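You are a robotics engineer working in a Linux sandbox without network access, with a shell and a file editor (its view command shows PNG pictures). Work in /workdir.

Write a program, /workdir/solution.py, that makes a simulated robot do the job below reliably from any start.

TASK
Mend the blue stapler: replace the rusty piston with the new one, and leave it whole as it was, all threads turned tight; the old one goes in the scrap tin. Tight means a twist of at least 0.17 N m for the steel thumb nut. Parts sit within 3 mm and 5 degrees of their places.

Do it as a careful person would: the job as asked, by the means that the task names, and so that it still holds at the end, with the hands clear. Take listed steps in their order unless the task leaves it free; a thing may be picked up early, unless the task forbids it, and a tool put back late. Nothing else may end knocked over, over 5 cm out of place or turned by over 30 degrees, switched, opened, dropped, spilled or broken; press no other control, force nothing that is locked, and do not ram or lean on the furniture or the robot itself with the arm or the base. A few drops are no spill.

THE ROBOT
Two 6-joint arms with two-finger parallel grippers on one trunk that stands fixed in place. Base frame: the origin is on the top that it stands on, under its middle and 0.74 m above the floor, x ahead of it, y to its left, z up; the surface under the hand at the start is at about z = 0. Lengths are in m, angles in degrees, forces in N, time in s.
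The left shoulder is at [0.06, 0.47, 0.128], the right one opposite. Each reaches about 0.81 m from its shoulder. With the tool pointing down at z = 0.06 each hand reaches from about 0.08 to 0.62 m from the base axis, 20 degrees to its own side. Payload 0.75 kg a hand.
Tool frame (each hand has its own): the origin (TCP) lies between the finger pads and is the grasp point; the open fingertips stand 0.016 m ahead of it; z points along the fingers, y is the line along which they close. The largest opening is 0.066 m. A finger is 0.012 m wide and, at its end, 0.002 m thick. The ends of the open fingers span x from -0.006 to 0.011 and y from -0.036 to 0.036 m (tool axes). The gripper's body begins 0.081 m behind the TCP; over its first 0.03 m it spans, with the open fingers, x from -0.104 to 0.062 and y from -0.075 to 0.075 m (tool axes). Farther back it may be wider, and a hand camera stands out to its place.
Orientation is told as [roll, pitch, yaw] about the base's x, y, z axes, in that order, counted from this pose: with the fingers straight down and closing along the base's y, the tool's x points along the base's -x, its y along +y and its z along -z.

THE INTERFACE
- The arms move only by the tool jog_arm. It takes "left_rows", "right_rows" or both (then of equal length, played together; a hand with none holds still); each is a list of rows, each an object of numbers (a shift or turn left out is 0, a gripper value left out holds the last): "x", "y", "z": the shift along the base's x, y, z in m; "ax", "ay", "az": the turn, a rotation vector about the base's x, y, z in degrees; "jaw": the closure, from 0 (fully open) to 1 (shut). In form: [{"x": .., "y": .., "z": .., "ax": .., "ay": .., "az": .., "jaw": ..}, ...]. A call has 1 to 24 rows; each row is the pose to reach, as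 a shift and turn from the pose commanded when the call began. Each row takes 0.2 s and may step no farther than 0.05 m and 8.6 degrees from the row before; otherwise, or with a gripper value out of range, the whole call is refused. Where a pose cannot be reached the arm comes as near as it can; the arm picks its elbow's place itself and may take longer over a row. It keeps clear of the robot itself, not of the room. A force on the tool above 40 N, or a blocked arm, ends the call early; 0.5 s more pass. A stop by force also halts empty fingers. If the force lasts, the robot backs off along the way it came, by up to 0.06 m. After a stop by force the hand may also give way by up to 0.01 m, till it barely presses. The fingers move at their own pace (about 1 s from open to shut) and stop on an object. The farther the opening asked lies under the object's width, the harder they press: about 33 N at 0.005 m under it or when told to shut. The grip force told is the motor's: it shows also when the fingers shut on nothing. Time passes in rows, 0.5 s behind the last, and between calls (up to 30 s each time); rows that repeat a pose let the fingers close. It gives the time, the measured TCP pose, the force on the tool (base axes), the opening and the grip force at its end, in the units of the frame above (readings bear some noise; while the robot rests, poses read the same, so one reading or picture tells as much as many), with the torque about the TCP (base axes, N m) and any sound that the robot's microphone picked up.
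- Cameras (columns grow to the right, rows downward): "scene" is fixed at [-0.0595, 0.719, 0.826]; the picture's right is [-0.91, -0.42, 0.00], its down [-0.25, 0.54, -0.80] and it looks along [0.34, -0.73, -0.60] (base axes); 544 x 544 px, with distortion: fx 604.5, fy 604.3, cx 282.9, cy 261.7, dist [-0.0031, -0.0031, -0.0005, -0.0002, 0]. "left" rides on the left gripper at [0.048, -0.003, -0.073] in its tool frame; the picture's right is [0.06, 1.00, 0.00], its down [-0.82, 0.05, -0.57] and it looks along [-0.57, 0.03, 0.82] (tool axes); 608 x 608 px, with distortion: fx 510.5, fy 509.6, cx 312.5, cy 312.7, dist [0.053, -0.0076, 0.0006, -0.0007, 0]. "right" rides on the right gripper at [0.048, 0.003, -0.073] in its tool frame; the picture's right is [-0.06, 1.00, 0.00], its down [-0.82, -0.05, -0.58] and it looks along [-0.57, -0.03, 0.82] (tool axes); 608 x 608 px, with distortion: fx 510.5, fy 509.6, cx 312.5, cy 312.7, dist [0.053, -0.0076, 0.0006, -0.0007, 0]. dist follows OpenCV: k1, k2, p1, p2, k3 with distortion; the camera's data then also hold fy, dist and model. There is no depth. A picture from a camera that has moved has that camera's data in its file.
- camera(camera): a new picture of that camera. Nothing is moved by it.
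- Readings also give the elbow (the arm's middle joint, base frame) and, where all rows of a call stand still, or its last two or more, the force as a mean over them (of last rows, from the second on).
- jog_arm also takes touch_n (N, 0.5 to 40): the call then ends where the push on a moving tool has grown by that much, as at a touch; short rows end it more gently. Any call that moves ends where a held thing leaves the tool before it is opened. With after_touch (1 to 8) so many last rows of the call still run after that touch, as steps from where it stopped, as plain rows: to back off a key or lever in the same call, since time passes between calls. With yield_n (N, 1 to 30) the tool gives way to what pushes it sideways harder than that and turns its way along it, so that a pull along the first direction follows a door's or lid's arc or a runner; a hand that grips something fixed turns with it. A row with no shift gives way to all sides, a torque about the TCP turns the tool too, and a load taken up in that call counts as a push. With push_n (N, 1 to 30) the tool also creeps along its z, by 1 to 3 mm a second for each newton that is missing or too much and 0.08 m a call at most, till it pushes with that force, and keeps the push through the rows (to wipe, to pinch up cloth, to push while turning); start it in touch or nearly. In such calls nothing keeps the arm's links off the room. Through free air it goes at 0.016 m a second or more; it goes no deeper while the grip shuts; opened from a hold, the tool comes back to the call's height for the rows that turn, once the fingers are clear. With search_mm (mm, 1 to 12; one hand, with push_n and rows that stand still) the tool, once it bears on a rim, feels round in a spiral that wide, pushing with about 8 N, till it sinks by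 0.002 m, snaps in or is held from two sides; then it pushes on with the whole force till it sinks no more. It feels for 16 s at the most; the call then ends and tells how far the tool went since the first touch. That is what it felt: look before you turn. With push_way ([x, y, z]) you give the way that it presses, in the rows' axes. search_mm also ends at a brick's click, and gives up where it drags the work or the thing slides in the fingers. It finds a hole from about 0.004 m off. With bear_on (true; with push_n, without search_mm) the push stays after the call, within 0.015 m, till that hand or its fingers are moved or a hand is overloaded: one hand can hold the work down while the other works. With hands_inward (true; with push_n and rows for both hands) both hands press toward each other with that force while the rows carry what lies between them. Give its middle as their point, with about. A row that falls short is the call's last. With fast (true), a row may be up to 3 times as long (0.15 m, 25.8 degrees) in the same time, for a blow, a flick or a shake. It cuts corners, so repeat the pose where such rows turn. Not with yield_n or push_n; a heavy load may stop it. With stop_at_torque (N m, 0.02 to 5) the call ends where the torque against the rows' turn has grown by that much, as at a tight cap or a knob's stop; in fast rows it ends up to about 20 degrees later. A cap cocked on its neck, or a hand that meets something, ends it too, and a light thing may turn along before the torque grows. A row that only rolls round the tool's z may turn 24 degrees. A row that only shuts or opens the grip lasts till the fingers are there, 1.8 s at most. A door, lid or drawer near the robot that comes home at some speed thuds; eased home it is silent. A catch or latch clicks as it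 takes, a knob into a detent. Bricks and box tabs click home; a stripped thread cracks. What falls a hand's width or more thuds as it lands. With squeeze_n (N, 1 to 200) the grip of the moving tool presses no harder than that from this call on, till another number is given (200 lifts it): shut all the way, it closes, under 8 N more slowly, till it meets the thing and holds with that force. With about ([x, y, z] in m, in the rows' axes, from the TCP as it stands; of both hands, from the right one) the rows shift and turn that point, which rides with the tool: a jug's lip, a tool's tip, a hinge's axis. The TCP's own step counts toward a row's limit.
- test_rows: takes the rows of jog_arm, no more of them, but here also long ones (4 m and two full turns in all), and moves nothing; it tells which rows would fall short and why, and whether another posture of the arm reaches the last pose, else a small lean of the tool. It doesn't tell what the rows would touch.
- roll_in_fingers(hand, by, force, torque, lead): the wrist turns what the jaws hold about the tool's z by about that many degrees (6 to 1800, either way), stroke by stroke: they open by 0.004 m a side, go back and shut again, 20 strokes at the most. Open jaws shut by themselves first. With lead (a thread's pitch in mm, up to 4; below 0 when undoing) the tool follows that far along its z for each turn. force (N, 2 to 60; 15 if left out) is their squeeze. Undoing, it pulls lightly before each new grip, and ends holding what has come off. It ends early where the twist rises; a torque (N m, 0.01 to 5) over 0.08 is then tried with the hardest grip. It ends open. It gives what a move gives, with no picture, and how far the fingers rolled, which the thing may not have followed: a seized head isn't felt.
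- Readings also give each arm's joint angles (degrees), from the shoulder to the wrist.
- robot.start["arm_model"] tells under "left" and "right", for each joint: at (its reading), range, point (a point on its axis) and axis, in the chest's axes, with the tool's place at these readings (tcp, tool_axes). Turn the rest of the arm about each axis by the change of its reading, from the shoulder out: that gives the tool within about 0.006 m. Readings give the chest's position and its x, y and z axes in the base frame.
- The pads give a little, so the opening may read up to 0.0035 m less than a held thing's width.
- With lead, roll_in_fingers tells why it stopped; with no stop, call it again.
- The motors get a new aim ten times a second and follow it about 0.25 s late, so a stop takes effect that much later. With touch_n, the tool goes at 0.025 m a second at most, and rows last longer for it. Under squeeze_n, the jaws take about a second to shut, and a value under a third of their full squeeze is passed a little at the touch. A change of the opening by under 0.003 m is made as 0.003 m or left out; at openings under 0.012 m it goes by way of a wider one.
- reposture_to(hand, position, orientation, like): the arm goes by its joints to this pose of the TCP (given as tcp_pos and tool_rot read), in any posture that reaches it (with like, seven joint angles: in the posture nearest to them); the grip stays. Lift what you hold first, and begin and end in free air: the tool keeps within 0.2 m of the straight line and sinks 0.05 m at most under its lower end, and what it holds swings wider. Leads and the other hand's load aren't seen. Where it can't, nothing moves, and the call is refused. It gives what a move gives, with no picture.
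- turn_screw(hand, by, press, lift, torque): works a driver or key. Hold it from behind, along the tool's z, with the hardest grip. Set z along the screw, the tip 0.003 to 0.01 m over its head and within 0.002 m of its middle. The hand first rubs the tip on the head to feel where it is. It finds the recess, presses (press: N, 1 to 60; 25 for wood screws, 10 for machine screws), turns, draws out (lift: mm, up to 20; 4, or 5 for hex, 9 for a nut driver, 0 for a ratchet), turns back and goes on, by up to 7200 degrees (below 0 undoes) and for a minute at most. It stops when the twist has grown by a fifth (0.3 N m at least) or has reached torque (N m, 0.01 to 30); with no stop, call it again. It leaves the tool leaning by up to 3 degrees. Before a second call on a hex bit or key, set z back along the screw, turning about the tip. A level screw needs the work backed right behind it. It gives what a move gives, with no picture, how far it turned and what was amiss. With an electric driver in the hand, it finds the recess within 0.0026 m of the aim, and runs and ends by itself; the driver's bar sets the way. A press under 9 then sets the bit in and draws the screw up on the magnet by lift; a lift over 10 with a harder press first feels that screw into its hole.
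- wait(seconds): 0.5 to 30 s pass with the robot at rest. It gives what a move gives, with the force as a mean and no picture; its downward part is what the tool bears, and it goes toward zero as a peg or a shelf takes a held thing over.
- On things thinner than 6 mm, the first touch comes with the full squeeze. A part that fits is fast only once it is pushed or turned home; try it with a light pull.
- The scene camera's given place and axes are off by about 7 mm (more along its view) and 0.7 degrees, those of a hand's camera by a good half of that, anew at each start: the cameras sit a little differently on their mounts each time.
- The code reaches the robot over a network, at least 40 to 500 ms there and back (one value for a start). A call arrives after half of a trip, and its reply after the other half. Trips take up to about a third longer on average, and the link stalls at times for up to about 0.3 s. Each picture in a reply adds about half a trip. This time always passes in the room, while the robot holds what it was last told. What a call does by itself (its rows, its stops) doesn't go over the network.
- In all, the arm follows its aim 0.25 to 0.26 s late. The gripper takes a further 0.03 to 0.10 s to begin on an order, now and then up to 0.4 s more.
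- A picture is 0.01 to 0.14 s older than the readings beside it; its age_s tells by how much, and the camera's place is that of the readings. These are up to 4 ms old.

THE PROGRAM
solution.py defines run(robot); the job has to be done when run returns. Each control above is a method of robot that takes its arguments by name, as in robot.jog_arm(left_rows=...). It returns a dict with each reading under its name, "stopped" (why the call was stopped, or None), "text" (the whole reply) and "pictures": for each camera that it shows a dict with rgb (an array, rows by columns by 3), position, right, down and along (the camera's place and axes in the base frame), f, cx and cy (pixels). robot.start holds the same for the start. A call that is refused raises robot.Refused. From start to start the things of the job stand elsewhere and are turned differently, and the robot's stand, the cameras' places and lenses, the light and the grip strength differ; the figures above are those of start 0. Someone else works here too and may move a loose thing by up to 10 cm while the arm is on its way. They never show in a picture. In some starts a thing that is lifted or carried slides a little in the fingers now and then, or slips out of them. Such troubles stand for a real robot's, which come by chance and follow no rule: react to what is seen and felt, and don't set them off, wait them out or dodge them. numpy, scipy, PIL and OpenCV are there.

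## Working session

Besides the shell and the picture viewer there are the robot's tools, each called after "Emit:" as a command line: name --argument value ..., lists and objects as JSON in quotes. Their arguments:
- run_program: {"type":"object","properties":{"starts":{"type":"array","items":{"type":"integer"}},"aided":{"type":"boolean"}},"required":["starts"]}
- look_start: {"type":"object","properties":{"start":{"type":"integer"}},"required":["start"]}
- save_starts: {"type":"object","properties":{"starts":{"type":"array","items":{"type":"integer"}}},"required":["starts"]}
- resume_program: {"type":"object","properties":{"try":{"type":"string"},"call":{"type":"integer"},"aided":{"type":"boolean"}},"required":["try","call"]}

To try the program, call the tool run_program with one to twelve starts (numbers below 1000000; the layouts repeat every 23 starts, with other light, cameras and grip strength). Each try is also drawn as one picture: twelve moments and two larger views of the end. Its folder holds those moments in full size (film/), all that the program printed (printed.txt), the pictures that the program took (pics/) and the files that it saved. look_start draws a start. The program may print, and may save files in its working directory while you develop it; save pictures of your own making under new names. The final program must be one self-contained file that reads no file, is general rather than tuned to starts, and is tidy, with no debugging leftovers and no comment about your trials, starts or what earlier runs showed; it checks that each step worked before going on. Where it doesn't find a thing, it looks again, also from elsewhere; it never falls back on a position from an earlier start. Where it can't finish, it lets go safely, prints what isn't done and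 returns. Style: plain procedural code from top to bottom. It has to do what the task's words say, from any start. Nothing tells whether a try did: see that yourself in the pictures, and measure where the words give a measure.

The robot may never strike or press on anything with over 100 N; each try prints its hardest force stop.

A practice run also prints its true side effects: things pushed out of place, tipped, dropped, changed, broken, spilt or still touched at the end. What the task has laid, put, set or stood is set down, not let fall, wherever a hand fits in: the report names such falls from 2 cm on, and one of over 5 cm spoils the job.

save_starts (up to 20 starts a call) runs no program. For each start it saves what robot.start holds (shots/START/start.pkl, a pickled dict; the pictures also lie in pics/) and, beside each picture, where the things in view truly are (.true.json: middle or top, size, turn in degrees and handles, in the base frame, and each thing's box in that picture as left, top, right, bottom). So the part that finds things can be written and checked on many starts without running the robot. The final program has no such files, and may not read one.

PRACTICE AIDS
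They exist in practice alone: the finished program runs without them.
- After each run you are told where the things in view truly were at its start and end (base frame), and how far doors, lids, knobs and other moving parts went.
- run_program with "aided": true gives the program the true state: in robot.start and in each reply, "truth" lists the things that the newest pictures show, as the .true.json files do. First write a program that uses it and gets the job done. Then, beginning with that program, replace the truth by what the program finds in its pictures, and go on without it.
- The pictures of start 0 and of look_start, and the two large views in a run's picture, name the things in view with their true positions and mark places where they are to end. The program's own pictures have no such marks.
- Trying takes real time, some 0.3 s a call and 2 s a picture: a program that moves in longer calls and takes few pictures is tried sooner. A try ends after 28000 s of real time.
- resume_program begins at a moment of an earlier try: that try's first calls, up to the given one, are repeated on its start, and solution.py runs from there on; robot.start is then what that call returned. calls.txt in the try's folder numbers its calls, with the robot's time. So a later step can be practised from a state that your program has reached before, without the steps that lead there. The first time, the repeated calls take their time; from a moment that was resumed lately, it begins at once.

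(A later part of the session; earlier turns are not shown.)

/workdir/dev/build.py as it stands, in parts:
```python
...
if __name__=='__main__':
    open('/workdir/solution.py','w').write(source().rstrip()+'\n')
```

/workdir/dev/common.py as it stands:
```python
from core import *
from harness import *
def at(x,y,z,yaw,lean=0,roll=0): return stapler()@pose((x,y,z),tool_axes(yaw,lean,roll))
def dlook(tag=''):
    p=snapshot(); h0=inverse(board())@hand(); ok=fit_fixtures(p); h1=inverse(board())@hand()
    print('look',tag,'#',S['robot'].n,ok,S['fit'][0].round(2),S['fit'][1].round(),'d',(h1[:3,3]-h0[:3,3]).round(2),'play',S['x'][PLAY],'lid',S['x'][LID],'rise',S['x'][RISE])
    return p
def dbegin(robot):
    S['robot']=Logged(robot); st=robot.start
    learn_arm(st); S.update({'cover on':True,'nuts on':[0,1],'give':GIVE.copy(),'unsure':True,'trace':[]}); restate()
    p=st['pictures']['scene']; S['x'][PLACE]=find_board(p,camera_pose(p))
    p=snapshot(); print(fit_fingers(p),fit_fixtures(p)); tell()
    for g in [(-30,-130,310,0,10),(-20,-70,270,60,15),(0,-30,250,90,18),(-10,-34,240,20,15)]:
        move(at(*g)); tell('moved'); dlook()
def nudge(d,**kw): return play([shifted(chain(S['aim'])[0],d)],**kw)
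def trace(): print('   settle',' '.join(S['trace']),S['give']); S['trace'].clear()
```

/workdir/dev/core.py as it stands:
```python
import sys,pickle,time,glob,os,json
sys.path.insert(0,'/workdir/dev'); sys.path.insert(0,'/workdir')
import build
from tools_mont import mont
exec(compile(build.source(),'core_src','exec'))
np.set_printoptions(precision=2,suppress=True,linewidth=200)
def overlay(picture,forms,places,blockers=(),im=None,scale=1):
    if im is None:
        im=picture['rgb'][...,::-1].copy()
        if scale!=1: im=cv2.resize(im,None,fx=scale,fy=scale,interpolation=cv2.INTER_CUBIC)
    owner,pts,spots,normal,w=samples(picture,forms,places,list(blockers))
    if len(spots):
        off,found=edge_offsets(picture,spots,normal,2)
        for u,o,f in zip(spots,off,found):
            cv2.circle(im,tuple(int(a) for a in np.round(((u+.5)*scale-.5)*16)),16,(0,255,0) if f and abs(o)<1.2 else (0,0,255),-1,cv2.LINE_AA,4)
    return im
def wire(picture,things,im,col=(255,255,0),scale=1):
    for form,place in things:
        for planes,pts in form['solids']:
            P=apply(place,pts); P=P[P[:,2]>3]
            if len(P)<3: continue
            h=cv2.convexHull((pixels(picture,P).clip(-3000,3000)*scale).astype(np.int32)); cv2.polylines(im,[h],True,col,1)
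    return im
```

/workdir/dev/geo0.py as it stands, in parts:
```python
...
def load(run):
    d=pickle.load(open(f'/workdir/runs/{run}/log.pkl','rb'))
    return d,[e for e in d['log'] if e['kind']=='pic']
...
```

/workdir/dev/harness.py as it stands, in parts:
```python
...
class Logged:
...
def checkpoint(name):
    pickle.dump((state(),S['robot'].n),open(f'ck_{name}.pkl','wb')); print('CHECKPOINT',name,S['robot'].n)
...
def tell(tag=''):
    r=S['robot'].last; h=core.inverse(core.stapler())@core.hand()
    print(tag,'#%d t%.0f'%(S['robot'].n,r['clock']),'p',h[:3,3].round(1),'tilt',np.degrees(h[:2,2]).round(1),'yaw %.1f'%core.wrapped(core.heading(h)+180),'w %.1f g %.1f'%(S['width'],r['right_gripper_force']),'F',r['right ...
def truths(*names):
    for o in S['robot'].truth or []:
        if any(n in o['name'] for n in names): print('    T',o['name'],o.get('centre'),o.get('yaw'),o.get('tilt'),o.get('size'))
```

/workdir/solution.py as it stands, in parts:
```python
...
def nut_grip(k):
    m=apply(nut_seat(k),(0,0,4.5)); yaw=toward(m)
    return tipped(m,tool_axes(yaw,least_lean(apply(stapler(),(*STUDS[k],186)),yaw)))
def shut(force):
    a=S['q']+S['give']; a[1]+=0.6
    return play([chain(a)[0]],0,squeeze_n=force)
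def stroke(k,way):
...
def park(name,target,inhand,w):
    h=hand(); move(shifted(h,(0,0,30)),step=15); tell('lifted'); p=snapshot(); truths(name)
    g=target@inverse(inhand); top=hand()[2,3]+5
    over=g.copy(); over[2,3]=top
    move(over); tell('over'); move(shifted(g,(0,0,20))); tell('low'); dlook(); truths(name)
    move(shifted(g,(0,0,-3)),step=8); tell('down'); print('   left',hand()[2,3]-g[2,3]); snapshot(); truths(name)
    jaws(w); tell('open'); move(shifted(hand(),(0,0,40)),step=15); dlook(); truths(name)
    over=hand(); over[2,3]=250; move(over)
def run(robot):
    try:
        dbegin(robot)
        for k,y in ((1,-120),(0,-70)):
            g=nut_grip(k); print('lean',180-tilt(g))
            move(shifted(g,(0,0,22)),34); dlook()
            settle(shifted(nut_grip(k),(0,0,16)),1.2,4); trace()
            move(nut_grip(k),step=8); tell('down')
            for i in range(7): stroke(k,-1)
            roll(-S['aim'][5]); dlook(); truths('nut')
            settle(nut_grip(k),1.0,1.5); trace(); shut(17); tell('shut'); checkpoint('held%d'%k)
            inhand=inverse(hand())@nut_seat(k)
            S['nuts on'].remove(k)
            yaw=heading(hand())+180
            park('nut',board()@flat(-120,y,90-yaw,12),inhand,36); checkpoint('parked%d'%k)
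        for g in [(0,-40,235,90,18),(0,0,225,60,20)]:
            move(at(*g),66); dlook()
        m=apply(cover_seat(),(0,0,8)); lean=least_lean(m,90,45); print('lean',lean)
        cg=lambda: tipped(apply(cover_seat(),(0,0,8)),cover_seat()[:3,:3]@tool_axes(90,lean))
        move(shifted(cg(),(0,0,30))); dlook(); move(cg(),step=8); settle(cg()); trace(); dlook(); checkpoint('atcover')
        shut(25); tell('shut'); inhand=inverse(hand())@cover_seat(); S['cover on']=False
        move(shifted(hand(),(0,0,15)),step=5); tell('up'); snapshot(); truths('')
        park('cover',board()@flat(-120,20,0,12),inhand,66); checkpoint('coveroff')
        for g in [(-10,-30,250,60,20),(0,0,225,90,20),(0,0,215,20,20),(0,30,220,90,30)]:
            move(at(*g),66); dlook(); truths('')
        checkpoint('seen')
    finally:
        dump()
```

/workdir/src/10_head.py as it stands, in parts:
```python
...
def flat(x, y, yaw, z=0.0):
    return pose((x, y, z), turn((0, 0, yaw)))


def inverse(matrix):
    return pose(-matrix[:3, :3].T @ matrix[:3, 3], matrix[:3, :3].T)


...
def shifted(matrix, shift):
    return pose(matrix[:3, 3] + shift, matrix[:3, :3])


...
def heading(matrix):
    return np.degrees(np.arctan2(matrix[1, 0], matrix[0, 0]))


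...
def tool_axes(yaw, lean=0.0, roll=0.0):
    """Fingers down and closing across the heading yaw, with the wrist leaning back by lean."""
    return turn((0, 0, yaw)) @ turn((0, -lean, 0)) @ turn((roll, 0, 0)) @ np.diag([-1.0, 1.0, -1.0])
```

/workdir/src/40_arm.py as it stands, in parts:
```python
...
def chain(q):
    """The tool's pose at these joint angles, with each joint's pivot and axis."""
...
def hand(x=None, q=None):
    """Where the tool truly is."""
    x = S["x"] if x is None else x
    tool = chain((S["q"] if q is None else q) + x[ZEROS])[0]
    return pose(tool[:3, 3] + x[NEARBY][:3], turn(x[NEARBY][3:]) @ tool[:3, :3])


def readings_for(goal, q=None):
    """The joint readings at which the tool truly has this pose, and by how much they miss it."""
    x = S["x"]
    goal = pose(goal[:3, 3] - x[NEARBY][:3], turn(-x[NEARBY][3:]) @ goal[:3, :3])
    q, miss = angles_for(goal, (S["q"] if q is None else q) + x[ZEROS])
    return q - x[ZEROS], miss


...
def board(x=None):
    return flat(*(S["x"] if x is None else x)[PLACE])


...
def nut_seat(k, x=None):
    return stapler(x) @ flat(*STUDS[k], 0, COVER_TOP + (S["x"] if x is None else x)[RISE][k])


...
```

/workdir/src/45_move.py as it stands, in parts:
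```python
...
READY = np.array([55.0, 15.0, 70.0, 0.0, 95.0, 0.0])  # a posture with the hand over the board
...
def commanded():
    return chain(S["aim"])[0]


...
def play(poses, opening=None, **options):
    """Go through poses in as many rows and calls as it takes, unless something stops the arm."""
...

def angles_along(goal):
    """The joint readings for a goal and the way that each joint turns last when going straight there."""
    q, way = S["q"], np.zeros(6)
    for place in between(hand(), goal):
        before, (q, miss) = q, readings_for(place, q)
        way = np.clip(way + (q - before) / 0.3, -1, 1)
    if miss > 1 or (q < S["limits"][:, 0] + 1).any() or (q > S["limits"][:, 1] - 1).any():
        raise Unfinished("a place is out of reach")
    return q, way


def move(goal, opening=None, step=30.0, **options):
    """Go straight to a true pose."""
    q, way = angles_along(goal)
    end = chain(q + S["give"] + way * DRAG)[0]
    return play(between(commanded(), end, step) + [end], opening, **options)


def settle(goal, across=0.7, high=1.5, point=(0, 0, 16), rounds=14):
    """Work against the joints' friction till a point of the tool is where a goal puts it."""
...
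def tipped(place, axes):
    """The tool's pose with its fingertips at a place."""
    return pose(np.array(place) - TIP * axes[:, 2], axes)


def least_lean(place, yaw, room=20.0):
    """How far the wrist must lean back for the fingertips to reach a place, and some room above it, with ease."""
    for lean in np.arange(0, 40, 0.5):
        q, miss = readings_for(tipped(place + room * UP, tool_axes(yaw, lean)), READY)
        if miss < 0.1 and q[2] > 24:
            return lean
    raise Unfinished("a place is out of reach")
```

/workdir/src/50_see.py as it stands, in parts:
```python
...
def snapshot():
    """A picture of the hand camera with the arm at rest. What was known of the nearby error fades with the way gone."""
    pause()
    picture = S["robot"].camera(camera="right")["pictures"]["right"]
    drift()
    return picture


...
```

Emit:
run_program --starts '[0]' --aided true

```text
start 0: the program crashed; ended at 255 s after 180 calls; force stops 0; side effects: as nut is still touched; picture: runs/017_start0/film.png
truly, at the start (base frame, m): new piston middle [0.36, -0.289, 0.062], turned -90.0 degrees; stapler head cover middle [0.32, -0.03, 0.169], turned -90.0 degrees; steel thumb nut middle [0.32, 0.004, 0.188], turned -90.0 degrees; steel thumb nut middle [0.32, -0.064, 0.188], turned -90.0 degrees; scrap tin top [0.225, -0.315, 0.016], turned -90.0 degrees; scrap tin middle [0.225, -0.315, 0.025], turned -90.0 degrees; seat foam middle [0.48, 0.6, 0.032]; clamped air stapler middle [0.32, -0.099, 0.103], turned -90.0 degrees; bare seat pad middle [0.48, 0.6, 0.008], turned -94.0 degrees; service board middle [0.3, -0.08, 0.031], turned -90.0 degrees; pliers middle [0.571, 0.305, 0.008], turned -2.0 degrees
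truly, at the end (base frame, m): new piston middle [0.36, -0.289, 0.062], turned -90.0 degrees; stapler head cover middle [0.318, -0.03, 0.169], turned -90.0 degrees; steel thumb nut middle [0.318, 0.003, 0.196], turned 73.0 degrees; steel thumb nut middle [0.2, -0.149, 0.019], turned 80.0 degrees; scrap tin top [0.225, -0.315, 0.016], turned -90.0 degrees; clamped air stapler middle [0.319, -0.099, 0.103], turned -90.0 degrees; service board middle [0.3, -0.08, 0.031], turned -90.0 degrees; stapler leaflet middle [0.581, -0.11, 0.133], turned -95.0 degrees; tape measure middle [0.524, 0.194, 0.033], turned -96.0 degrees; seat foam middle [0.48, 0.6, 0.032]; scrap tin middle [0.225, -0.315, 0.025], turned -90.0 degrees; bare seat pad middle [0.48, 0.6, 0.008], turned -94.0 degrees; pliers middle [0.571, 0.305, 0.008], turned -2.0 degrees
.01  0.07] q [ 61.   39.7  34.2   0.6 102.9 164.4]
turned #154 t224 p [ -0.7  33.4 207.2] tilt [2.2 3.5] yaw -135.7 w 23.9 g 15.2 F [2.1, 3.2, 2.0] M [0.09, 0.09, -0.05] lead [-0.1  -0.34 -2.34  0.3   1.67 -0.45] q [  61.1   39.4   34.5    0.3  102.5 -165.1]
look  # 158 True [0.92 0.61 0.78 0.95] [115.  44.  59.  60.] d [0.12 0.06 0.15] play [-2.05 -0.81 -0.58] lid [0.03 0.23 0.  ] rise [6.09 5.76]
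    T steel thumb nut [0.318, 0.004, 0.194] 99.0 0 [0.025, 0.025, 0.014]
    T steel thumb nut [0.2, -0.149, 0.019] 80.0 0 [0.025, 0.025, 0.014]
   settle 0.9/9.0/1.0 0.3/-1.1/0.2 [ 0.05 -1.52 -1.52 -0.02  0.96  0.01]
shut #160 t232 p [ -0.6  33.2 208.8] tilt [2.  3.5] yaw -105.5 w 23.9 g 15.6 F [3.4, 5.8, 1.4] M [0.01, 0.09, 0.02] lead [-0.05 -0.78 -1.85  0.15  1.3  -0.04] q [ 61.   39.5  34.    0.6 102.9 164.7]
turned #161 t236 p [ -0.7  33.8 210. ] tilt [2.2 3.4] yaw -136.1 w 23.9 g 15.4 F [2.8, 8.3, 8.6] M [-0.14, 0.02, -0.03] lead [-0.19 -0.96 -1.45  0.44  1.1  -0.66] q [  61.2   39.9   33.2    0.3  103.4 -164.6]
look  # 165 True [0.98 0.57 0.98 1.  ] [40.  7. 57. 51.] d [-0.18 -0.3  -0.54] play [-2.04 -0.78 -0.54] lid [0.02 0.25 0.03] rise [5.93 5.76]
    T steel thumb nut [0.318, 0.004, 0.194] 74.0 0 [0.025, 0.025, 0.014]
    T steel thumb nut [0.2, -0.149, 0.019] 80.0 0 [0.025, 0.025, 0.014]
   settle 1.6/-10.4/2.0 2.0/-5.3/1.1 1.9/-8.6/1.3 3.0/-10.2/1.4 1.7/-10.1/1.8 2.9/-13.3/2.0 3.0/-14.5/1.8 1.6/0.6/3.5 1.3/-9.4/2.1 1.0/-6.5/2.4 0.4/5.0/3.7 1.3/-7.4/2.3 0.8/-4.9/2.6 1.9/-9.1/2.3 [-0.01 -1.46 -0.83  0.01  0.06  0.01]
shut #180 t255 p [  0.3  33.3 202. ] tilt [0.1 0.1] yaw 61.7 w 23.9 g 14.2 F [-0.9, -2.8, 0.6] M [0.02, -0.03, 0.0] lead [ 0.03 -1.61  1.7  -0.   -1.53  0.14] q [ 61.1  49.5  16.1   0.4 115.   -2.5]
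CHECKPOINT held0 180
Traceback (most recent call last):
  File "solution.py", line 39, in run
    park('nut',board()@flat(-120,y,90-yaw,12),inhand,36); checkpoint('parked%d'%k)
    ~~~~^^^^^^^^^^^^^^^^^^^^^^^^^^^^^^^^^^^^^^^^^^^^^^^^
  File "solution.py", line 18, in park
    h=hand(); move(shifted(h,(0,0,30)),step=15); tell('lifted'); p=snapshot(); truths(name)
              ~~~~^^^^^^^^^^^^^^^^^^^^^^^^^^^^^
  File "core_src", line 523, in move
  File "core_src", line 517, in angles_along
core.Unfinished: a place is out of reach
```

```bash
cd /workdir; cut -c1-230 runs/017_start0/printed.txt
```

```text
True True
 #3 t3 p [ -32.3 -270.9  373.3] tilt [ 0.4 -0.7] yaw -2.6 w 66.0 g 0.2 F [0.0, 0.2, 1.4] M [0.01, -0.04, 0.0] lead [-0.12 -0.02 -0.06  0.12 -0.01  0.01] q [ 36.2  -7.6  70.   -0.1 118.2  36. ]
moved #4 t5 p [ -30.5 -131.8  308.8] tilt [10.  0.] yaw -0.1 w 66.0 g 0.0 F [-1.6, -3.5, -3.3] M [-0.02, 0.05, 0.01] lead [ 0.25  0.13 -1.15 -0.18 -0.02  0.09] q [ 57.1   2.7  71.9  -7.6 100.2  53. ]
look  # 6 True [0.95 0.   0.71 0.   0.98] [93.  0. 28.  0. 27.] d [-1.2  -0.79 -0.23] play [-0.05  0.07  0.01] lid [0.04 0.11 0.05] rise [-0. -0.]
moved #7 t10 p [-20.  -69.8 270.8] tilt [ 7.6 13. ] yaw 60.1 w 66.0 g 0.1 F [-0.3, 1.8, 2.5] M [-0.11, 0.01, -0.05] lead [-0.14 -0.22  0.01  0.11 -0.26 -0.07] q [56.2  6.3 75.4  1.6 83.7 -6.3]
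look  # 9 True [1.   1.   0.93 0.93 0.96] [78. 16. 60. 23. 31.] d [-0.26 -0.24  0.31] play [-0.04  0.11 -0.02] lid [0.11 0.1  0.07] rise [ 0.   -0.01]
moved #10 t13 p [ -0.7 -30.6 248.4] tilt [ 0.2 17.6] yaw 90.0 w 66.0 g 0.0 F [-3.9, -3.9, -2.2] M [0.02, -0.07, 0.0] lead [-0.22 -0.1  -0.94  0.28  0.28 -0.21] q [ 53.   15.2  68.1  11.1  82.7 -39.4]
look  # 12 True [0.99 0.85 0.99 1.   1.  ] [89. 13. 82. 28. 48.] d [ 0.14 -0.25 -0.29] play [-0.04  0.07 -0.03] lid [0.07 0.15 0.03] rise [ 0.01 -0.01]
moved #13 t17 p [-10.9 -34.4 238.9] tilt [14.   5.2] yaw 20.3 w 66.0 g 0.0 F [-1.7, -5.5, -3.3] M [0.13, -0.07, 0.06] lead [ 0.11 -0.09 -0.91 -0.18  0.27  0.4 ] q [62.2 15.6 68.8 -9.4 84.9 39.6]
look  # 15 True [0.96 0.   0.92 0.   1.  ] [19.  3. 77.  0. 43.] d [-0.3   0.38  0.06] play [-0.06  0.07 -0.04] lid [0.08 0.16 0.03] rise [ 0.01 -0.01]
lean 0.0
look  # 18 True [1.   1.   0.94 1.   1.  ] [59. 35. 68.  5. 50.] d [-0.06 -0.23 -0.16] play [-0.1   0.05 -0.05] lid [0.11 0.18 0.07] rise [ 0.02 -0.01]
   settle 0.4/-4.3/0.2 1.7/1.2/0.2 0.7/1.1/0.5 [ 0.05 -1.54 -0.05 -0.06 -0.14  0.05]
down #21 t25 p [  0.1 -33.9 199.9] tilt [-0.2 -0.3] yaw 56.8 w 34.1 g 0.0 F [4.6, 6.6, 0.7] M [-0.04, 0.06, -0.01] lead [ 0.05 -2.79  0.34 -0.02 -0.44 -0.16] q [56.9 26.  58.9  0.7 96.  -2.2]
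look  # 24 True [0.88 0.89 0.98 0.   0.97] [49. 19. 48.  0. 57.] d [0.75 0.04 0.06] play [ 0.13 -0.21  0.08] lid [0.12 0.19 0.01] rise [ 0.02 -0.01]
    T steel thumb nut [0.32, 0.004, 0.188] -90.0 0 [0.025, 0.025, 0.014]
    T steel thumb nut [0.32, -0.064, 0.188] -90.0 0 [0.025, 0.025, 0.014]
   settle 0.7/1.6/0.1 1.1/0.8/0.2 [ 0.07 -1.54 -0.08 -0.05 -0.17  0.03]
shut #26 t31 p [ -0.  -34.5 200.3] tilt [ 0.  -0.1] yaw -110.4 w 23.9 g 14.7 F [2.3, 3.5, 2.3] M [0.02, 0.09, -0.01] lead [ 0.   -0.94 -0.25  0.02  0.12 -0.02] q [ 57.   25.5  59.6   0.5  95.5 164.9]
turned #27 t35 p [ -0.4 -34.3 201. ] tilt [ 0.1 -0.1] yaw -141.2 w 23.9 g 14.8 F [0.1, 1.2, 6.0] M [0.16, -0.02, -0.05] lead [-0.09 -0.89 -0.37  0.11  0.21 -0.9 ] q [  57.1   25.5   59.5    0.4   95.6 -164.2]
look  # 31 True [0.92 0.9  1.   0.   0.95] [50. 20. 49.  0. 57.] d [ 0.06 -0.22 -0.02] play [ 0.48 -0.47  0.07] lid [ 0.11  0.2  -0.03] rise [0.02 0.95]
    T steel thumb nut [0.32, 0.004, 0.188] -90.0 0 [0.025, 0.025, 0.014]
    T steel thumb nut [0.32, -0.064, 0.189] -126.0 0 [0.025, 0.025, 0.014]
   settle 0.4/1.4/0.2 [ 0.07 -1.54 -0.08 -0.05 -0.17  0.03]
shut #32 t42 p [ -0.  -34.3 201.5] tilt [ 0.1 -0. ] yaw -110.5 w 23.9 g 15.5 F [0.6, 1.9, 5.7] M [-0.19, 0.07, 0.03] lead [ 0.09 -1.01  0.01  0.07 -0.26  0.06] q [ 57.   25.5  59.4   0.5  95.6 165. ]
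turned #33 t46 p [ -0.3 -34.1 202.3] tilt [0.3 0.1] yaw -141.5 w 23.9 g 15.2 F [-0.1, -2.5, 1.9] M [0.17, 0.04, -0.01] lead [ 0.   -0.78 -0.37  0.17  0.13 -1.01] q [  57.1   25.3   59.5    0.4   95.4 -164. ]
look  # 37 True [0.96 0.9  1.   0.   0.94] [50. 20. 48.  0. 57.] d [ 0.02 -0.18 -0.08] play [ 0.37 -0.73  0.1 ] lid [ 0.11  0.21 -0.05] rise [0.02 1.91]
    T steel thumb nut [0.32, 0.004, 0.188] -90.0 0 [0.025, 0.025, 0.014]
    T steel thumb nut [0.32, -0.064, 0.19] -157.0 0 [0.025, 0.025, 0.014]
   settle 0.6/2.7/0.5 0.2/2.5/0.3 0.6/1.0/0.2 [ 0.07 -1.48 -0.26 -0.09 -0.04  0.04]
shut #40 t55 p [ -0.2 -34.7 203. ] tilt [ 0. -0.] yaw -110.2 w 24.4 g 10.1 F [1.1, 1.4, 8.6] M [-0.18, 0.03, 0.06] lead [ 0.08 -0.93 -0.15  0.04 -0.16  0.06] q [ 57.   25.4  59.2   0.5  95.9 164.7]
turned #41 t58 p [ -0.7 -34.4 203.8] tilt [0.2 0. ] yaw -140.8 w 24.2 g 15.4 F [1.0, -1.6, 2.0] M [0.14, -0.02, 0.01] lead [-0.06 -0.81 -0.37  0.21  0.05 -0.66] q [  57.1   25.3   59.2    0.3   95.8 -164.6]
look  # 45 True [0.98 0.95 1.   0.   0.95] [51. 19. 49.  0. 57.] d [ 0.2  -0.13  0.02] play [ 0.38 -0.93  0.08] lid [ 0.1   0.21 -0.06] rise [0.02 2.77]
    T steel thumb nut [0.32, 0.004, 0.188] -90.0 0 [0.025, 0.025, 0.014]
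    T steel thumb nut [0.32, -0.064, 0.191] 172.0 0 [0.025, 0.025, 0.014]
   settle 0.4/1.1/0.4 [ 0.07 -1.48 -0.26 -0.09 -0.04  0.04]
shut #46 t65 p [ -0.1 -34.4 203.5] tilt [0.3 0. ] yaw -110.4 w 23.9 g 15.3 F [-1.5, -2.4, -0.4] M [0.12, 0.01, 0.0] lead [ 0.1  -0.92 -0.21  0.04 -0.11 -0.03] q [ 57.1  25.3  59.3   0.3  95.8 164.9]
turned #47 t69 p [ -0.3 -34.2 204.1] tilt [0.4 0. ] yaw -141.1 w 23.9 g 15.8 F [-1.4, -2.8, 0.8] M [0.17, -0.03, 0.0] lead [ 0.01 -0.88 -0.33  0.17  0.   -0.8 ] q [  57.2   25.3   59.2    0.2   95.8 -164.3]
look  # 51 True [1.   1.   1.   0.   0.92] [52. 19. 48.  0. 57.] d [ 0.03 -0.08 -0.14] play [ 0.61 -0.99  0.08] lid [ 0.09  0.22 -0.06] rise [0.02 3.69]
    T steel thumb nut [0.32, 0.004, 0.188] -90.0 0 [0.025, 0.025, 0.014]
    T steel thumb nut [0.32, -0.064, 0.192] 142.0 0 [0.025, 0.025, 0.014]
   settle 0.4/3.2/0.5 0.7/0.6/0.3 [ 0.06 -1.41 -0.31 -0.07 -0.03  0.05]
shut #53 t77 p [ -0.2 -34.2 205. ] tilt [0.3 0.1] yaw -110.1 w 23.9 g 15.5 F [-0.9, -2.6, 0.3] M [0.08, 0.03, -0.01] lead [ 0.06 -0.83 -0.3   0.    0.1  -0.04] q [ 57.1  25.3  58.9   0.4  96.  164.6]
turned #54 t81 p [ -0.6 -34.  205.4] tilt [0.4 0.1] yaw -140.6 w 23.9 g 15.9 F [-1.5, -2.6, 0.2] M [0.2, 0.05, 0.0] lead [-0.07 -0.76 -0.51  0.19  0.28 -0.64] q [  57.2   25.3   58.9    0.2   96.  -164.8]
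look  # 58 True [0.98 0.95 0.98 0.   0.95] [53. 21. 49.  0. 57.] d [ 0.05 -0.04  0.07] play [ 0.6  -1.11  0.03] lid [ 0.09  0.22 -0.06] rise [0.02 4.63]
    T steel thumb nut [0.32, 0.004, 0.188] -90.0 0 [0.025, 0.025, 0.014]
    T steel thumb nut [0.32, -0.064, 0.193] 111.0 0 [0.025, 0.025, 0.014]
   settle 0.8/0.4/0.3 [ 0.06 -1.41 -0.31 -0.07 -0.03  0.05]
shut #59 t88 p [ -0.2 -34.1 206.4] tilt [0.1 0.1] yaw -110.2 w 24.2 g 14.3 F [0.4, -0.5, 1.0] M [0.0, 0.07, -0.02] lead [ 0.14 -0.92 -0.1  -0.19 -0.06 -0.07] q [ 57.   25.5  58.5   0.4  96.5 164.7]
turned #60 t92 p [ -0.4 -33.8 206.9] tilt [ 0.4 -0. ] yaw -140.7 w 23.9 g 16.3 F [-1.0, -0.7, 1.5] M [0.15, 0.05, -0.02] lead [-0.03 -0.9  -0.2   0.13  0.06 -0.71] q [  57.2   25.5   58.3    0.1   96.5 -164.6]
look  # 64 True [0.98 1.   1.   0.   0.94] [53. 19. 49.  0. 57.] d [ 0.12 -0.05 -0.06] play [ 0.55 -1.26  0.06] lid [ 0.08  0.23 -0.06] rise [0.02 5.51]
    T steel thumb nut [0.32, 0.004, 0.188] -90.0 0 [0.025, 0.025, 0.014]
    T steel thumb nut [0.32, -0.064, 0.193] 79.0 0 [0.025, 0.025, 0.014]
   settle 0.2/2.9/0.3 0.6/1.2/0.5 [ 0.04 -1.38 -0.38 -0.04  0.07  0.06]
shut #66 t100 p [  0.1 -33.4 206.3] tilt [0.3 0.2] yaw -110.0 w 23.9 g 15.6 F [2.3, 3.2, 6.2] M [-0.09, 0.13, -0.03] lead [ 0.05 -0.82 -0.3  -0.04  0.05 -0.03] q [ 57.1  25.4  58.5   0.4  96.2 164.6]
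turned #67 t104 p [  0.3 -33.1 206.8] tilt [0.4 0.2] yaw -140.3 w 23.9 g 15.8 F [0.8, 1.7, 0.4] M [-0.07, 0.0, -0.02] lead [ 0.01 -0.92 -0.22  0.08  0.03 -0.36] q [  57.1   25.6   58.2    0.3   96.4 -165.1]
look  # 71 True [0.89 1.   0.99 1.   1.  ] [61. 19. 67.  1. 56.] d [ 0.44 -0.61 -0.45] play [ 0.38 -0.97  0.06] lid [ 0.1   0.23 -0.09] rise [0.02 5.76]
    T steel thumb nut [0.32, 0.004, 0.188] -90.0 0 [0.025, 0.025, 0.014]
    T steel thumb nut [0.32, -0.064, 0.194] 50.0 0 [0.025, 0.025, 0.014]
   settle 0.1/-0.4/1.9 0.6/-0.5/0.2 [ 0.04 -1.39 -0.35 -0.07  0.04  0.06]
shut #73 t110 p [ -0.8 -35.1 209.6] tilt [-0.1 -0.1] yaw 56.8 w 23.9 g 16.3 F [-1.7, -2.7, 0.8] M [-0.02, 0.04, -0.01] lead [ 0.04 -0.79 -0.09  0.04 -0.5   0.07] q [57.1 25.7 57.4  0.4 97.7 -2. ]
CHECKPOINT held1 73
lifted #74 t112 p [ -1.2 -35.3 240.1] tilt [-0.1 -0.2] yaw 56.7 w 23.9 g 16.3 F [-4.2, -5.6, -4.2] M [0.05, -0.11, 0.01] lead [ 0.02 -0.48 -0.47 -0.08 -0.04 -0.04] q [ 57.1  27.3  48.8   0.4 104.7  -2. ]
    T steel thumb nut [0.32, 0.004, 0.188] -90.0 0 [0.025, 0.025, 0.014]
    T steel thumb nut [0.319, -0.065, 0.226] 47.0 0 [0.025, 0.025, 0.014]
over #77 t115 p [-121.9 -120.7  248.9] tilt [ 0.3 -0.1] yaw 90.3 w 23.9 g 15.9 F [1.0, 5.1, 2.7] M [-0.08, 0.02, 0.0] lead [-0.11 -2.07  0.34  0.11 -0.6  -0.35] q [ 66.3  -2.3  88.9   0.2  93.9 -26.4]
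low #78 t117 p [-119.7 -119.2   58. ] tilt [0.1 0.1] yaw 90.4 w 23.9 g 15.6 F [0.1, 1.2, 1.9] M [-0.07, 0.05, -0.02] lead [-0.   -0.2   0.35 -0.06 -0.53  0.25] q [ 65.9   7.  115.5   0.4  58.  -26.7]
look  # 80 True [0.96 0.87 0.   0.  ] [24.  8.  0.  0.] d [-0.43  0.57  0.5 ] play [ 0.31 -0.97  0.  ] lid [ 0.09  0.23 -0.08] rise [0.02 5.77]
    T steel thumb nut [0.32, 0.004, 0.188] -90.0 0 [0.025, 0.025, 0.014]
    T steel thumb nut [0.2, -0.149, 0.043] 81.0 0 [0.025, 0.025, 0.014]
down #81 t120 p [-119.9 -119.2   36.1] tilt [0.2 0. ] yaw 90.2 w 23.9 g 15.5 F [-0.1, 0.6, 1.8] M [-0.11, 0.08, 0.01] lead [-0.03 -0.04  0.41  0.13 -0.74 -0.1 ] q [ 65.9   9.4 117.4   0.3  53.7 -26.5]
   left 1.3128302217192314
    T steel thumb nut [0.32, 0.004, 0.188] -90.0 0 [0.025, 0.025, 0.014]
    T steel thumb nut [0.201, -0.149, 0.021] 80.0 0 [0.025, 0.025, 0.014]
open #84 t122 p [-119.9 -119.7   34.9] tilt [ 0.1 -0.2] yaw 90.2 w 35.9 g 0.1 F [-0.1, -1.2, 0.4] M [0.03, -0.04, -0.02] lead [ 0.01 -0.22  0.41  0.13 -0.79 -0.06] q [ 65.8   9.6 117.4   0.3  53.7 -26.6]
look  # 87 True [0.98 0.69 0.   0.  ] [46. 16.  0.  0.] d [0.27 0.24 0.03] play [ 0.27 -0.95 -0.03] lid [ 0.09  0.23 -0.07] rise [0.02 5.78]
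    T steel thumb nut [0.32, 0.004, 0.188] -90.0 0 [0.025, 0.025, 0.014]
    T steel thumb nut [0.201, -0.149, 0.019] 80.0 0 [0.025, 0.025, 0.014]
CHECKPOINT parked1 88
lean 4.000000000000028
look  # 91 True [0.98 1.   0.92 1.  ] [42.  6. 61. 48.] d [ 0.09 -0.16 -0.  ] play [ 0.28 -0.89 -0.05] lid [ 0.07  0.22 -0.05] rise [0.03 5.77]
   settle 1.5/-5.9/0.3 1.3/0.8/0.9 1.2/-6.2/0.5 0.4/-0.7/0.8 [ 0.06 -1.72 -0.22 -0.09 -0.13  0.05]
down #95 t135 p [  0.3  33.7 199.8] tilt [1.8 3. ] yaw 60.8 w 32.8 g 0.1 F [5.7, 9.5, 3.1] M [-0.1, 0.03, 0.0] lead [ 0.08 -3.68  1.52 -0.05 -1.21  0.09] q [ 60.9  40.2  34.4   0.4 102.5  -2.1]
look  # 98 True [0.96 0.81 0.93 0.97] [107.  43.  59.  58.] d [-0.37  0.07  0.45] play [-0.09 -1.01 -0.01] lid [ 0.07  0.21 -0.06] rise [0.02 5.76]
    T steel thumb nut [0.32, 0.004, 0.188] -90.0 0 [0.025, 0.025, 0.014]
    T steel thumb nut [0.201, -0.149, 0.019] 80.0 0 [0.025, 0.025, 0.014]
   settle 0.9/0.7/0.6 [ 0.06 -1.72 -0.22 -0.09 -0.13  0.05]
shut #99 t140 p [ -0.6  32.9 202.5] tilt [2.3 4. ] yaw -106.4 w 23.9 g 13.4 F [1.3, 2.0, 10.9] M [-0.12, 0.1, 0.05] lead [ 0.01 -0.93 -0.33 -0.12 -0.11 -0.  ] q [ 60.9  38.1  37.8   0.5 100.  164.9]
turned #100 t144 p [ -0.6  33.4 202.6] tilt [2.8 4.3] yaw -136.6 w 23.9 g 15.5 F [-3.1, -3.1, 0.9] M [0.13, -0.03, -0.05] lead [-0.11 -0.29 -1.66  0.15  1.08 -0.19] q [  61.    37.6   38.7    0.2   99.1 -164.9]
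look  # 104 True [0.98 0.84 0.87 0.93] [107.  43.  57.  59.] d [ 0.25  0.2  -0.  ] play [-0.37 -1.04 -0.12] lid [ 0.07  0.21 -0.06] rise [0.98 5.76]
    T steel thumb nut [0.32, 0.004, 0.189] -121.0 0 [0.025, 0.025, 0.014]
    T steel thumb nut [0.201, -0.149, 0.019] 80.0 0 [0.025, 0.025, 0.014]
   settle 1.9/4.3/0.7 0.8/3.0/0.7 1.1/2.8/0.8 1.0/2.7/0.8 1.6/3.3/0.9 0.4/1.3/0.5 [-0.03 -1.54 -0.75 -0.    0.37 -0.1 ]
shut #110 t156 p [ -0.2  32.7 198.4] tilt [2.3 3.8] yaw -106.4 w 23.9 g 15.0 F [4.5, 9.2, 8.0] M [-0.08, 0.16, -0.01] lead [ 0.03 -0.63 -1.97  0.07  1.39 -0.13] q [ 60.9  37.9  39.1   0.4  99.2 165.1]
turned #111 t160 p [ -1.7  33.7 199.5] tilt [2.3 3.4] yaw -136.7 w 23.9 g 16.1 F [-1.9, -1.0, -2.0] M [0.1, 0.05, -0.05] lead [-0.24 -1.34 -0.61  0.29  0.3  -0.5 ] q [  61.2   38.7   37.3    0.2  100.6 -164.6]
look  # 115 True [0.96 0.69 0.49 0.93] [109.  42.  58.  59.] d [-0.2  -0.2   0.14] play [-1.61 -0.87 -0.21] lid [ 0.06  0.22 -0.06] rise [2.25 5.77]
    T steel thumb nut [0.318, 0.004, 0.19] -149.0 0 [0.025, 0.025, 0.014]
    T steel thumb nut [0.201, -0.149, 0.019] 80.0 0 [0.025, 0.025, 0.014]
   settle 2.0/5.9/0.4 0.1/-1.3/1.3 0.2/5.5/0.9 0.4/5.7/0.8 0.6/5.6/0.8 1.5/4.7/0.5 1.2/2.7/0.7 1.0/2.0/0.8 0.1/2.0/0.6 0.7/2.0/0.4 0.3/0.1/0.6 [-0.06 -0.62 -1.71  0.01  1.08 -0.09]
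shut #126 t177 p [ -0.5  32.9 203.8] tilt [2.2 3.8] yaw -105.8 w 24.2 g 15.7 F [-1.3, -3.5, 0.2] M [0.13, 0.13, 0.01] lead [-0.05 -0.32 -1.23  0.04  0.8  -0.17] q [ 61.   38.4  37.    0.6 100.7 164.7]
turned #127 t181 p [ -0.4  33.5 204.3] tilt [2.2 3.5] yaw -136.5 w 24.2 g 15.6 F [2.1, 4.1, 7.1] M [-0.09, 0.12, -0.05] lead [-0.17 -0.94 -0.18  0.31  0.07 -0.78] q [  61.1   39.1   35.6    0.3  101.7 -164.7]
look  # 131 True [0.96 0.71 0.7  0.92] [112.  42.  58.  59.] d [-0.03  0.07  0.08] play [-1.77 -0.82 -0.45] lid [ 0.06  0.23 -0.05] rise [3.35 5.77]
    T steel thumb nut [0.318, 0.004, 0.191] -175.0 0 [0.025, 0.025, 0.014]
    T steel thumb nut [0.201, -0.149, 0.019] 80.0 0 [0.025, 0.025, 0.014]
   settle 2.3/7.0/0.3 1.8/2.5/0.2 0.4/-0.6/0.3 [-0.03 -0.96 -1.59  0.04  0.97 -0.1 ]
shut #134 t190 p [ -0.3  33.1 205.5] tilt [2.  3.6] yaw -105.6 w 23.9 g 15.8 F [4.1, 6.7, 9.9] M [-0.12, 0.03, -0.01] lead [ 0.09 -0.44 -1.52 -0.05  0.95 -0.1 ] q [ 61.   39.   35.5   0.6 101.8 164.7]
turned #135 t194 p [ -0.5  33.3 207.1] tilt [2.2 3.4] yaw -136.1 w 23.9 g 15.9 F [2.8, 4.6, 10.0] M [-0.11, 0.05, -0.05] lead [-0.05 -0.65 -1.    0.25  0.56 -0.62] q [  61.1   39.4   34.6    0.3  102.5 -164.8]
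look  # 139 True [0.93 0.67 0.63 0.9 ] [117.  43.  60.  59.] d [0.01 0.04 0.19] play [-1.86 -0.75 -0.53] lid [ 0.05  0.23 -0.04] rise [4.27 5.76]
    T steel thumb nut [0.318, 0.004, 0.192] 156.0 0 [0.025, 0.025, 0.014]
    T steel thumb nut [0.201, -0.149, 0.019] 80.0 0 [0.025, 0.025, 0.014]
   settle 1.1/4.9/0.4 0.2/3.3/0.4 1.8/-2.7/0.8 0.7/-2.8/0.2 0.5/0.1/0.1 [-0.04 -0.77 -1.6   0.04  1.03 -0.13]
shut #144 t205 p [ -0.5  32.5 206.1] tilt [2.  3.3] yaw -105.7 w 24.2 g 15.0 F [1.3, 1.6, 5.4] M [-0.14, 0.03, 0.01] lead [-0.03 -0.17 -1.63  0.14  1.08 -0.1 ] q [ 61.   39.3  35.    0.5 102.4 164.8]
turned #145 t210 p [ -0.2  33.6 206. ] tilt [2.1 3.3] yaw -135.8 w 23.9 g 16.1 F [0.5, -0.6, -0.2] M [0.1, 0.01, -0.05] lead [-0.11 -0.48 -1.27  0.29  1.05 -0.2 ] q [  61.1   39.7   34.2    0.4  102.7 -165.1]
look  # 149 True [0.91 0.59 0.73 0.9 ] [117.  44.  59.  59.] d [-0.22  0.08 -0.15] play [-1.99 -0.76 -0.61] lid [ 0.04  0.23 -0.02] rise [5.18 5.76]
    T steel thumb nut [0.318, 0.004, 0.193] 122.0 0 [0.025, 0.025, 0.014]
    T steel thumb nut [0.201, -0.149, 0.019] 80.0 0 [0.025, 0.025, 0.014]
   settle 1.6/6.3/0.8 1.1/4.1/0.3 0.7/2.6/0.3 0.1/1.3/0.3 [ 0.03 -1.36 -1.65  0.    1.06  0.05]
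shut #153 t220 p [ -0.6  33.  206.1] tilt [1.8 3.3] yaw -105.2 w 24.2 g 16.4 F [2.7, 5.9, 6.6] M [-0.1, 0.09, -0.01] lead [ 0.04 -0.77 -1.59  0.    1.01  0.07] q [ 61.   39.7  34.2   0.6 102.9 164.4]
turned #154 t224 p [ -0.7  33.4 207.2] tilt [2.2 3.5] yaw -135.7 w 23.9 g 15.2 F [2.1, 3.2, 2.0] M [0.09, 0.09, -0.05] lead [-0.1  -0.34 -2.34  0.3   1.67 -0.45] q [  61.1   39.4   34.5    0.3  102.5 -165.1]
look  # 158 True [0.92 0.61 0.78 0.95] [115.  44.  59.  60.] d [0.12 0.06 0.15] play [-2.05 -0.81 -0.58] lid [0.03 0.23 0.  ] rise [6.09 5.76]
    T steel thumb nut [0.318, 0.004, 0.194] 99.0 0 [0.025, 0.025, 0.014]
    T steel thumb nut [0.2, -0.149, 0.019] 80.0 0 [0.025, 0.025, 0.014]
   settle 0.9/9.0/1.0 0.3/-1.1/0.2 [ 0.05 -1.52 -1.52 -0.02  0.96  0.01]
shut #160 t232 p [ -0.6  33.2 208.8] tilt [2.  3.5] yaw -105.5 w 23.9 g 15.6 F [3.4, 5.8, 1.4] M [0.01, 0.09, 0.02] lead [-0.05 -0.78 -1.85  0.15  1.3  -0.04] q [ 61.   39.5  34.    0.6 102.9 164.7]
turned #161 t236 p [ -0.7  33.8 210. ] tilt [2.2 3.4] yaw -136.1 w 23.9 g 15.4 F [2.8, 8.3, 8.6] M [-0.14, 0.02, -0.03] lead [-0.19 -0.96 -1.45  0.44  1.1  -0.66] q [  61.2   39.9   33.2    0.3  103.4 -164.6]
look  # 165 True [0.98 0.57 0.98 1.  ] [40.  7. 57. 51.] d [-0.18 -0.3  -0.54] play [-2.04 -0.78 -0.54] lid [0.02 0.25 0.03] rise [5.93 5.76]
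    T steel thumb nut [0.318, 0.004, 0.194] 74.0 0 [0.025, 0.025, 0.014]
    T steel thumb nut [0.2, -0.149, 0.019] 80.0 0 [0.025, 0.025, 0.014]
   settle 1.6/-10.4/2.0 2.0/-5.3/1.1 1.9/-8.6/1.3 3.0/-10.2/1.4 1.7/-10.1/1.8 2.9/-13.3/2.0 3.0/-14.5/1.8 1.6/0.6/3.5 1.3/-9.4/2.1 1.0/-6.5/2.4 0.4/5.0/3.7 1.3/-7.4/2.3 0.8/-4.9/2.6 1.9/-9.1/2.3 [-0.01 -1.46 -0.83  0.01  0.06  0.0
shut #180 t255 p [  0.3  33.3 202. ] tilt [0.1 0.1] yaw 61.7 w 23.9 g 14.2 F [-0.9, -2.8, 0.6] M [0.02, -0.03, 0.0] lead [ 0.03 -1.61  1.7  -0.   -1.53  0.14] q [ 61.1  49.5  16.1   0.4 115.   -2.5]
CHECKPOINT held0 180
Traceback (most recent call last):
  File "solution.py", line 39, in run
    park('nut',board()@flat(-120,y,90-yaw,12),inhand,36); checkpoint('parked%d'%k)
    ~~~~^^^^^^^^^^^^^^^^^^^^^^^^^^^^^^^^^^^^^^^^^^^^^^^^
  File "solution.py", line 18, in park
    h=hand(); move(shifted(h,(0,0,30)),step=15); tell('lifted'); p=snapshot(); truths(name)
              ~~~~^^^^^^^^^^^^^^^^^^^^^^^^^^^^^
  File "core_src", line 523, in move
  File "core_src", line 517, in angles_along
core.Unfinished: a place is out of reach
```

View /workdir/runs/017_start0/film.png

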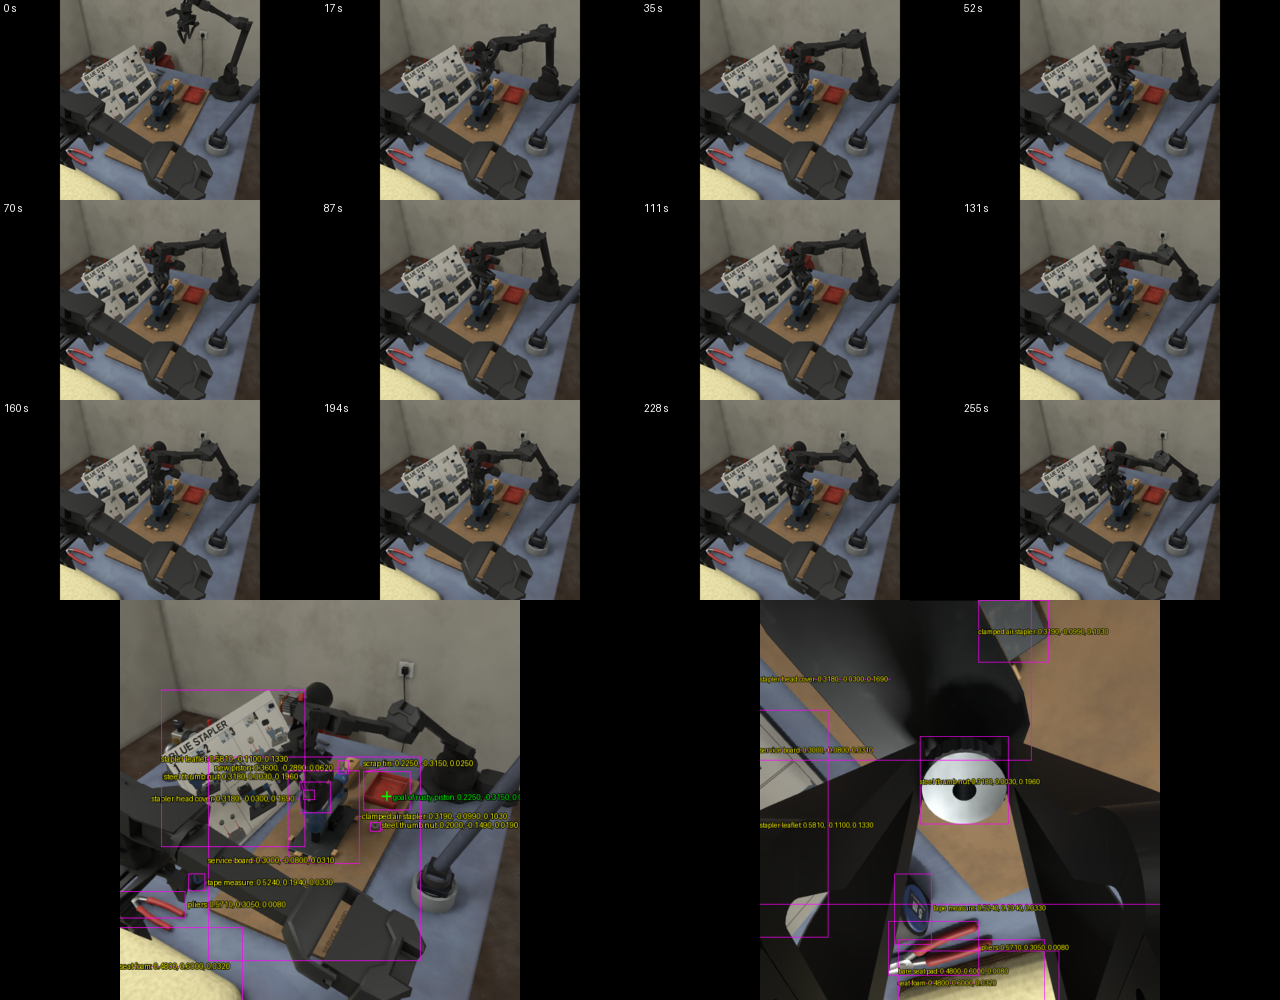

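```bash
cd /workdir; python3 - <<'E'
p='/workdir/src/45_move.py'; s=open(p).read()
s=s.replace('''        q, miss = readings_for(tipped(place + room * UP, tool_axes(yaw, lean)), READY)
        if miss < 0.1 and q[2] > 24:''','''        q, miss = readings_for(tipped(place + room * UP, tool_axes(yaw, lean)), READY)
        if miss < 0.1 and q[2] > 28 and allowed(q):''')
s=s.replace('''    if miss > 1 or (q < S["limits"][:, 0] + 1).any() or (q > S["limits"][:, 1] - 1).any():''','''    if miss > 1 or not allowed(q):''')
s=s.replace('''def angles_along(goal):''','''def allowed(q):
    return ((q > S["limits"][:, 0] + 1) & (q < S["limits"][:, 1] - 1)).all()


def angles_along(goal):''')
open(p,'w').write(s)
p='/workdir/dev/harness.py'; s=open(p).read()
s+='''def restore_log(robot,run,n):
    e=[e for e in pickle.load(open(f'/workdir/runs/{run}/log.pkl','rb')) if e['n']==n][0]
    S.update(e['S']); S['robot']=Logged(robot,n); S['robot'].last=e['r']
'''
open(p,'w').write(s)
p='/workdir/solution.py'; s=open(p).read()
a=s.index('        dbegin(robot)'); b=s.index('        for g in [(0,-40,235')
s=s[:a]+'''        restore_log(robot,'017_start0',165); k=0; y=-70
        S['give'][2:5]=[-.3,0,0]
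        dlook(); settle(nut_grip(k),1.0,2); trace(); shut(17); tell('shut'); checkpoint('held%d'%k)
        inhand=inverse(hand())@nut_seat(k)
        S['nuts on'].remove(k)
        yaw=heading(hand())+180
        park('nut',board()@flat(-120,y,90-yaw,12),inhand,36); checkpoint('parked%d'%k)
'''+s[b:]
s=s.replace("play([chain(a)[0]],0,squeeze_n=force)","play([commanded(),chain(a)[0]],0,squeeze_n=force)")
s=s.replace("    h=hand(); move(shifted(h,(0,0,30)),step=15); tell('lifted'); p=snapshot(); truths(name)","    h=hand(); move(shifted(h,(-5,-8,25)) if name=='cover' else shifted(h,(0,0,15)),step=15); tell('lifted'); p=snapshot(); truths(name)")
s=s.replace("move(shifted(hand(),(0,0,15)),step=5); tell('up')","move(shifted(hand(),(0,0,38)),step=6); tell('up')").replace("shifted(h,(-5,-8,25))","shifted(h,(-3,-5,5))")
s=s.replace("move(shifted(g,(0,0,-3)),step=8)","move(shifted(g,(0,0,-6)),step=8)")
open(p,'w').write(s)
E
cat solution.py; sed -n 160,168p runs/017_start0/calls.txt | cut -c1-150
```

```text
import sys; sys.path.insert(0,'/workdir/dev')
from common import *
def nut_grip(k):
    m=apply(nut_seat(k),(0,0,4.5)); yaw=toward(m)
    return tipped(m,tool_axes(yaw,least_lean(apply(stapler(),(*STUDS[k],186)),yaw)))
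def shut(force):
    a=S['q']+S['give']; a[1]+=0.6
    return play([commanded(),chain(a)[0]],0,squeeze_n=force)
def stroke(k,way):
    roll(-165*way-S['aim'][5]); loosen(PLAY,[.5,.5,.2]); dlook(); truths('nut')
    q=readings_for(nut_grip(k))[0]; q[5]=S['q'][5]
    settle(hand(q=q),1.2,1.5); trace()
    shut(17); tell('shut'); q0=S['q'][5]
    r=roll(330*way,-0.9*way); tell('turned')
    S['x'][RISE][k]=np.clip(S['x'][RISE][k]-(S['q'][5]-q0)/360,0,6); loosen(RISE,0.4*np.eye(2)[k])
    jaws(34); restate()
def park(name,target,inhand,w):
    h=hand(); move(shifted(h,(-3,-5,5)) if name=='cover' else shifted(h,(0,0,15)),step=15); tell('lifted'); p=snapshot(); truths(name)
    g=target@inverse(inhand); top=hand()[2,3]+5
    over=g.copy(); over[2,3]=top
    move(over); tell('over'); move(shifted(g,(0,0,20))); tell('low'); dlook(); truths(name)
    move(shifted(g,(0,0,-6)),step=8); tell('down'); print('   left',hand()[2,3]-g[2,3]); snapshot(); truths(name)
    jaws(w); tell('open'); move(shifted(hand(),(0,0,40)),step=15); dlook(); truths(name)
    over=hand(); over[2,3]=250; move(over)
def run(robot):
    try:
        restore_log(robot,'017_start0',165); k=0; y=-70
        S['give'][2:5]=[-.3,0,0]
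        dlook(); settle(nut_grip(k),1.0,2); trace(); shut(17); tell('shut'); checkpoint('held%d'%k)
        inhand=inverse(hand())@nut_seat(k)
        S['nuts on'].remove(k)
        yaw=heading(hand())+180
        park('nut',board()@flat(-120,y,90-yaw,12),inhand,36); checkpoint('parked%d'%k)
        for g in [(0,-40,235,90,18),(0,0,225,60,20)]:
            move(at(*g),66); dlook()
        m=apply(cover_seat(),(0,0,8)); lean=least_lean(m,90,45); print('lean',lean)
        cg=lambda: tipped(apply(cover_seat(),(0,0,8)),cover_seat()[:3,:3]@tool_axes(90,lean))
        move(shifted(cg(),(0,0,30))); dlook(); move(cg(),step=8); settle(cg()); trace(); dlook(); checkpoint('atcover')
        shut(25); tell('shut'); inhand=inverse(hand())@cover_seat(); S['cover on']=False
        move(shifted(hand(),(0,0,38)),step=6); tell('up'); snapshot(); truths('')
        park('cover',board()@flat(-120,20,0,12),inhand,66); checkpoint('coveroff')
        for g in [(-10,-30,250,60,20),(0,0,225,90,20),(0,0,215,20,20),(0,30,220,90,30)]:
            move(at(*g),66); dlook(); truths('')
        checkpoint('seen')
    finally:
        dump()
160 232.0 s jog_arm
161 235.6 s jog_arm
162 236.6 s jog_arm
163 238.8 s jog_arm
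164 239.9 s wait
165 240.0 s camera
166 241.3 s jog_arm
167 242.3 s jog_arm
168 243.3 s jog_arm
```

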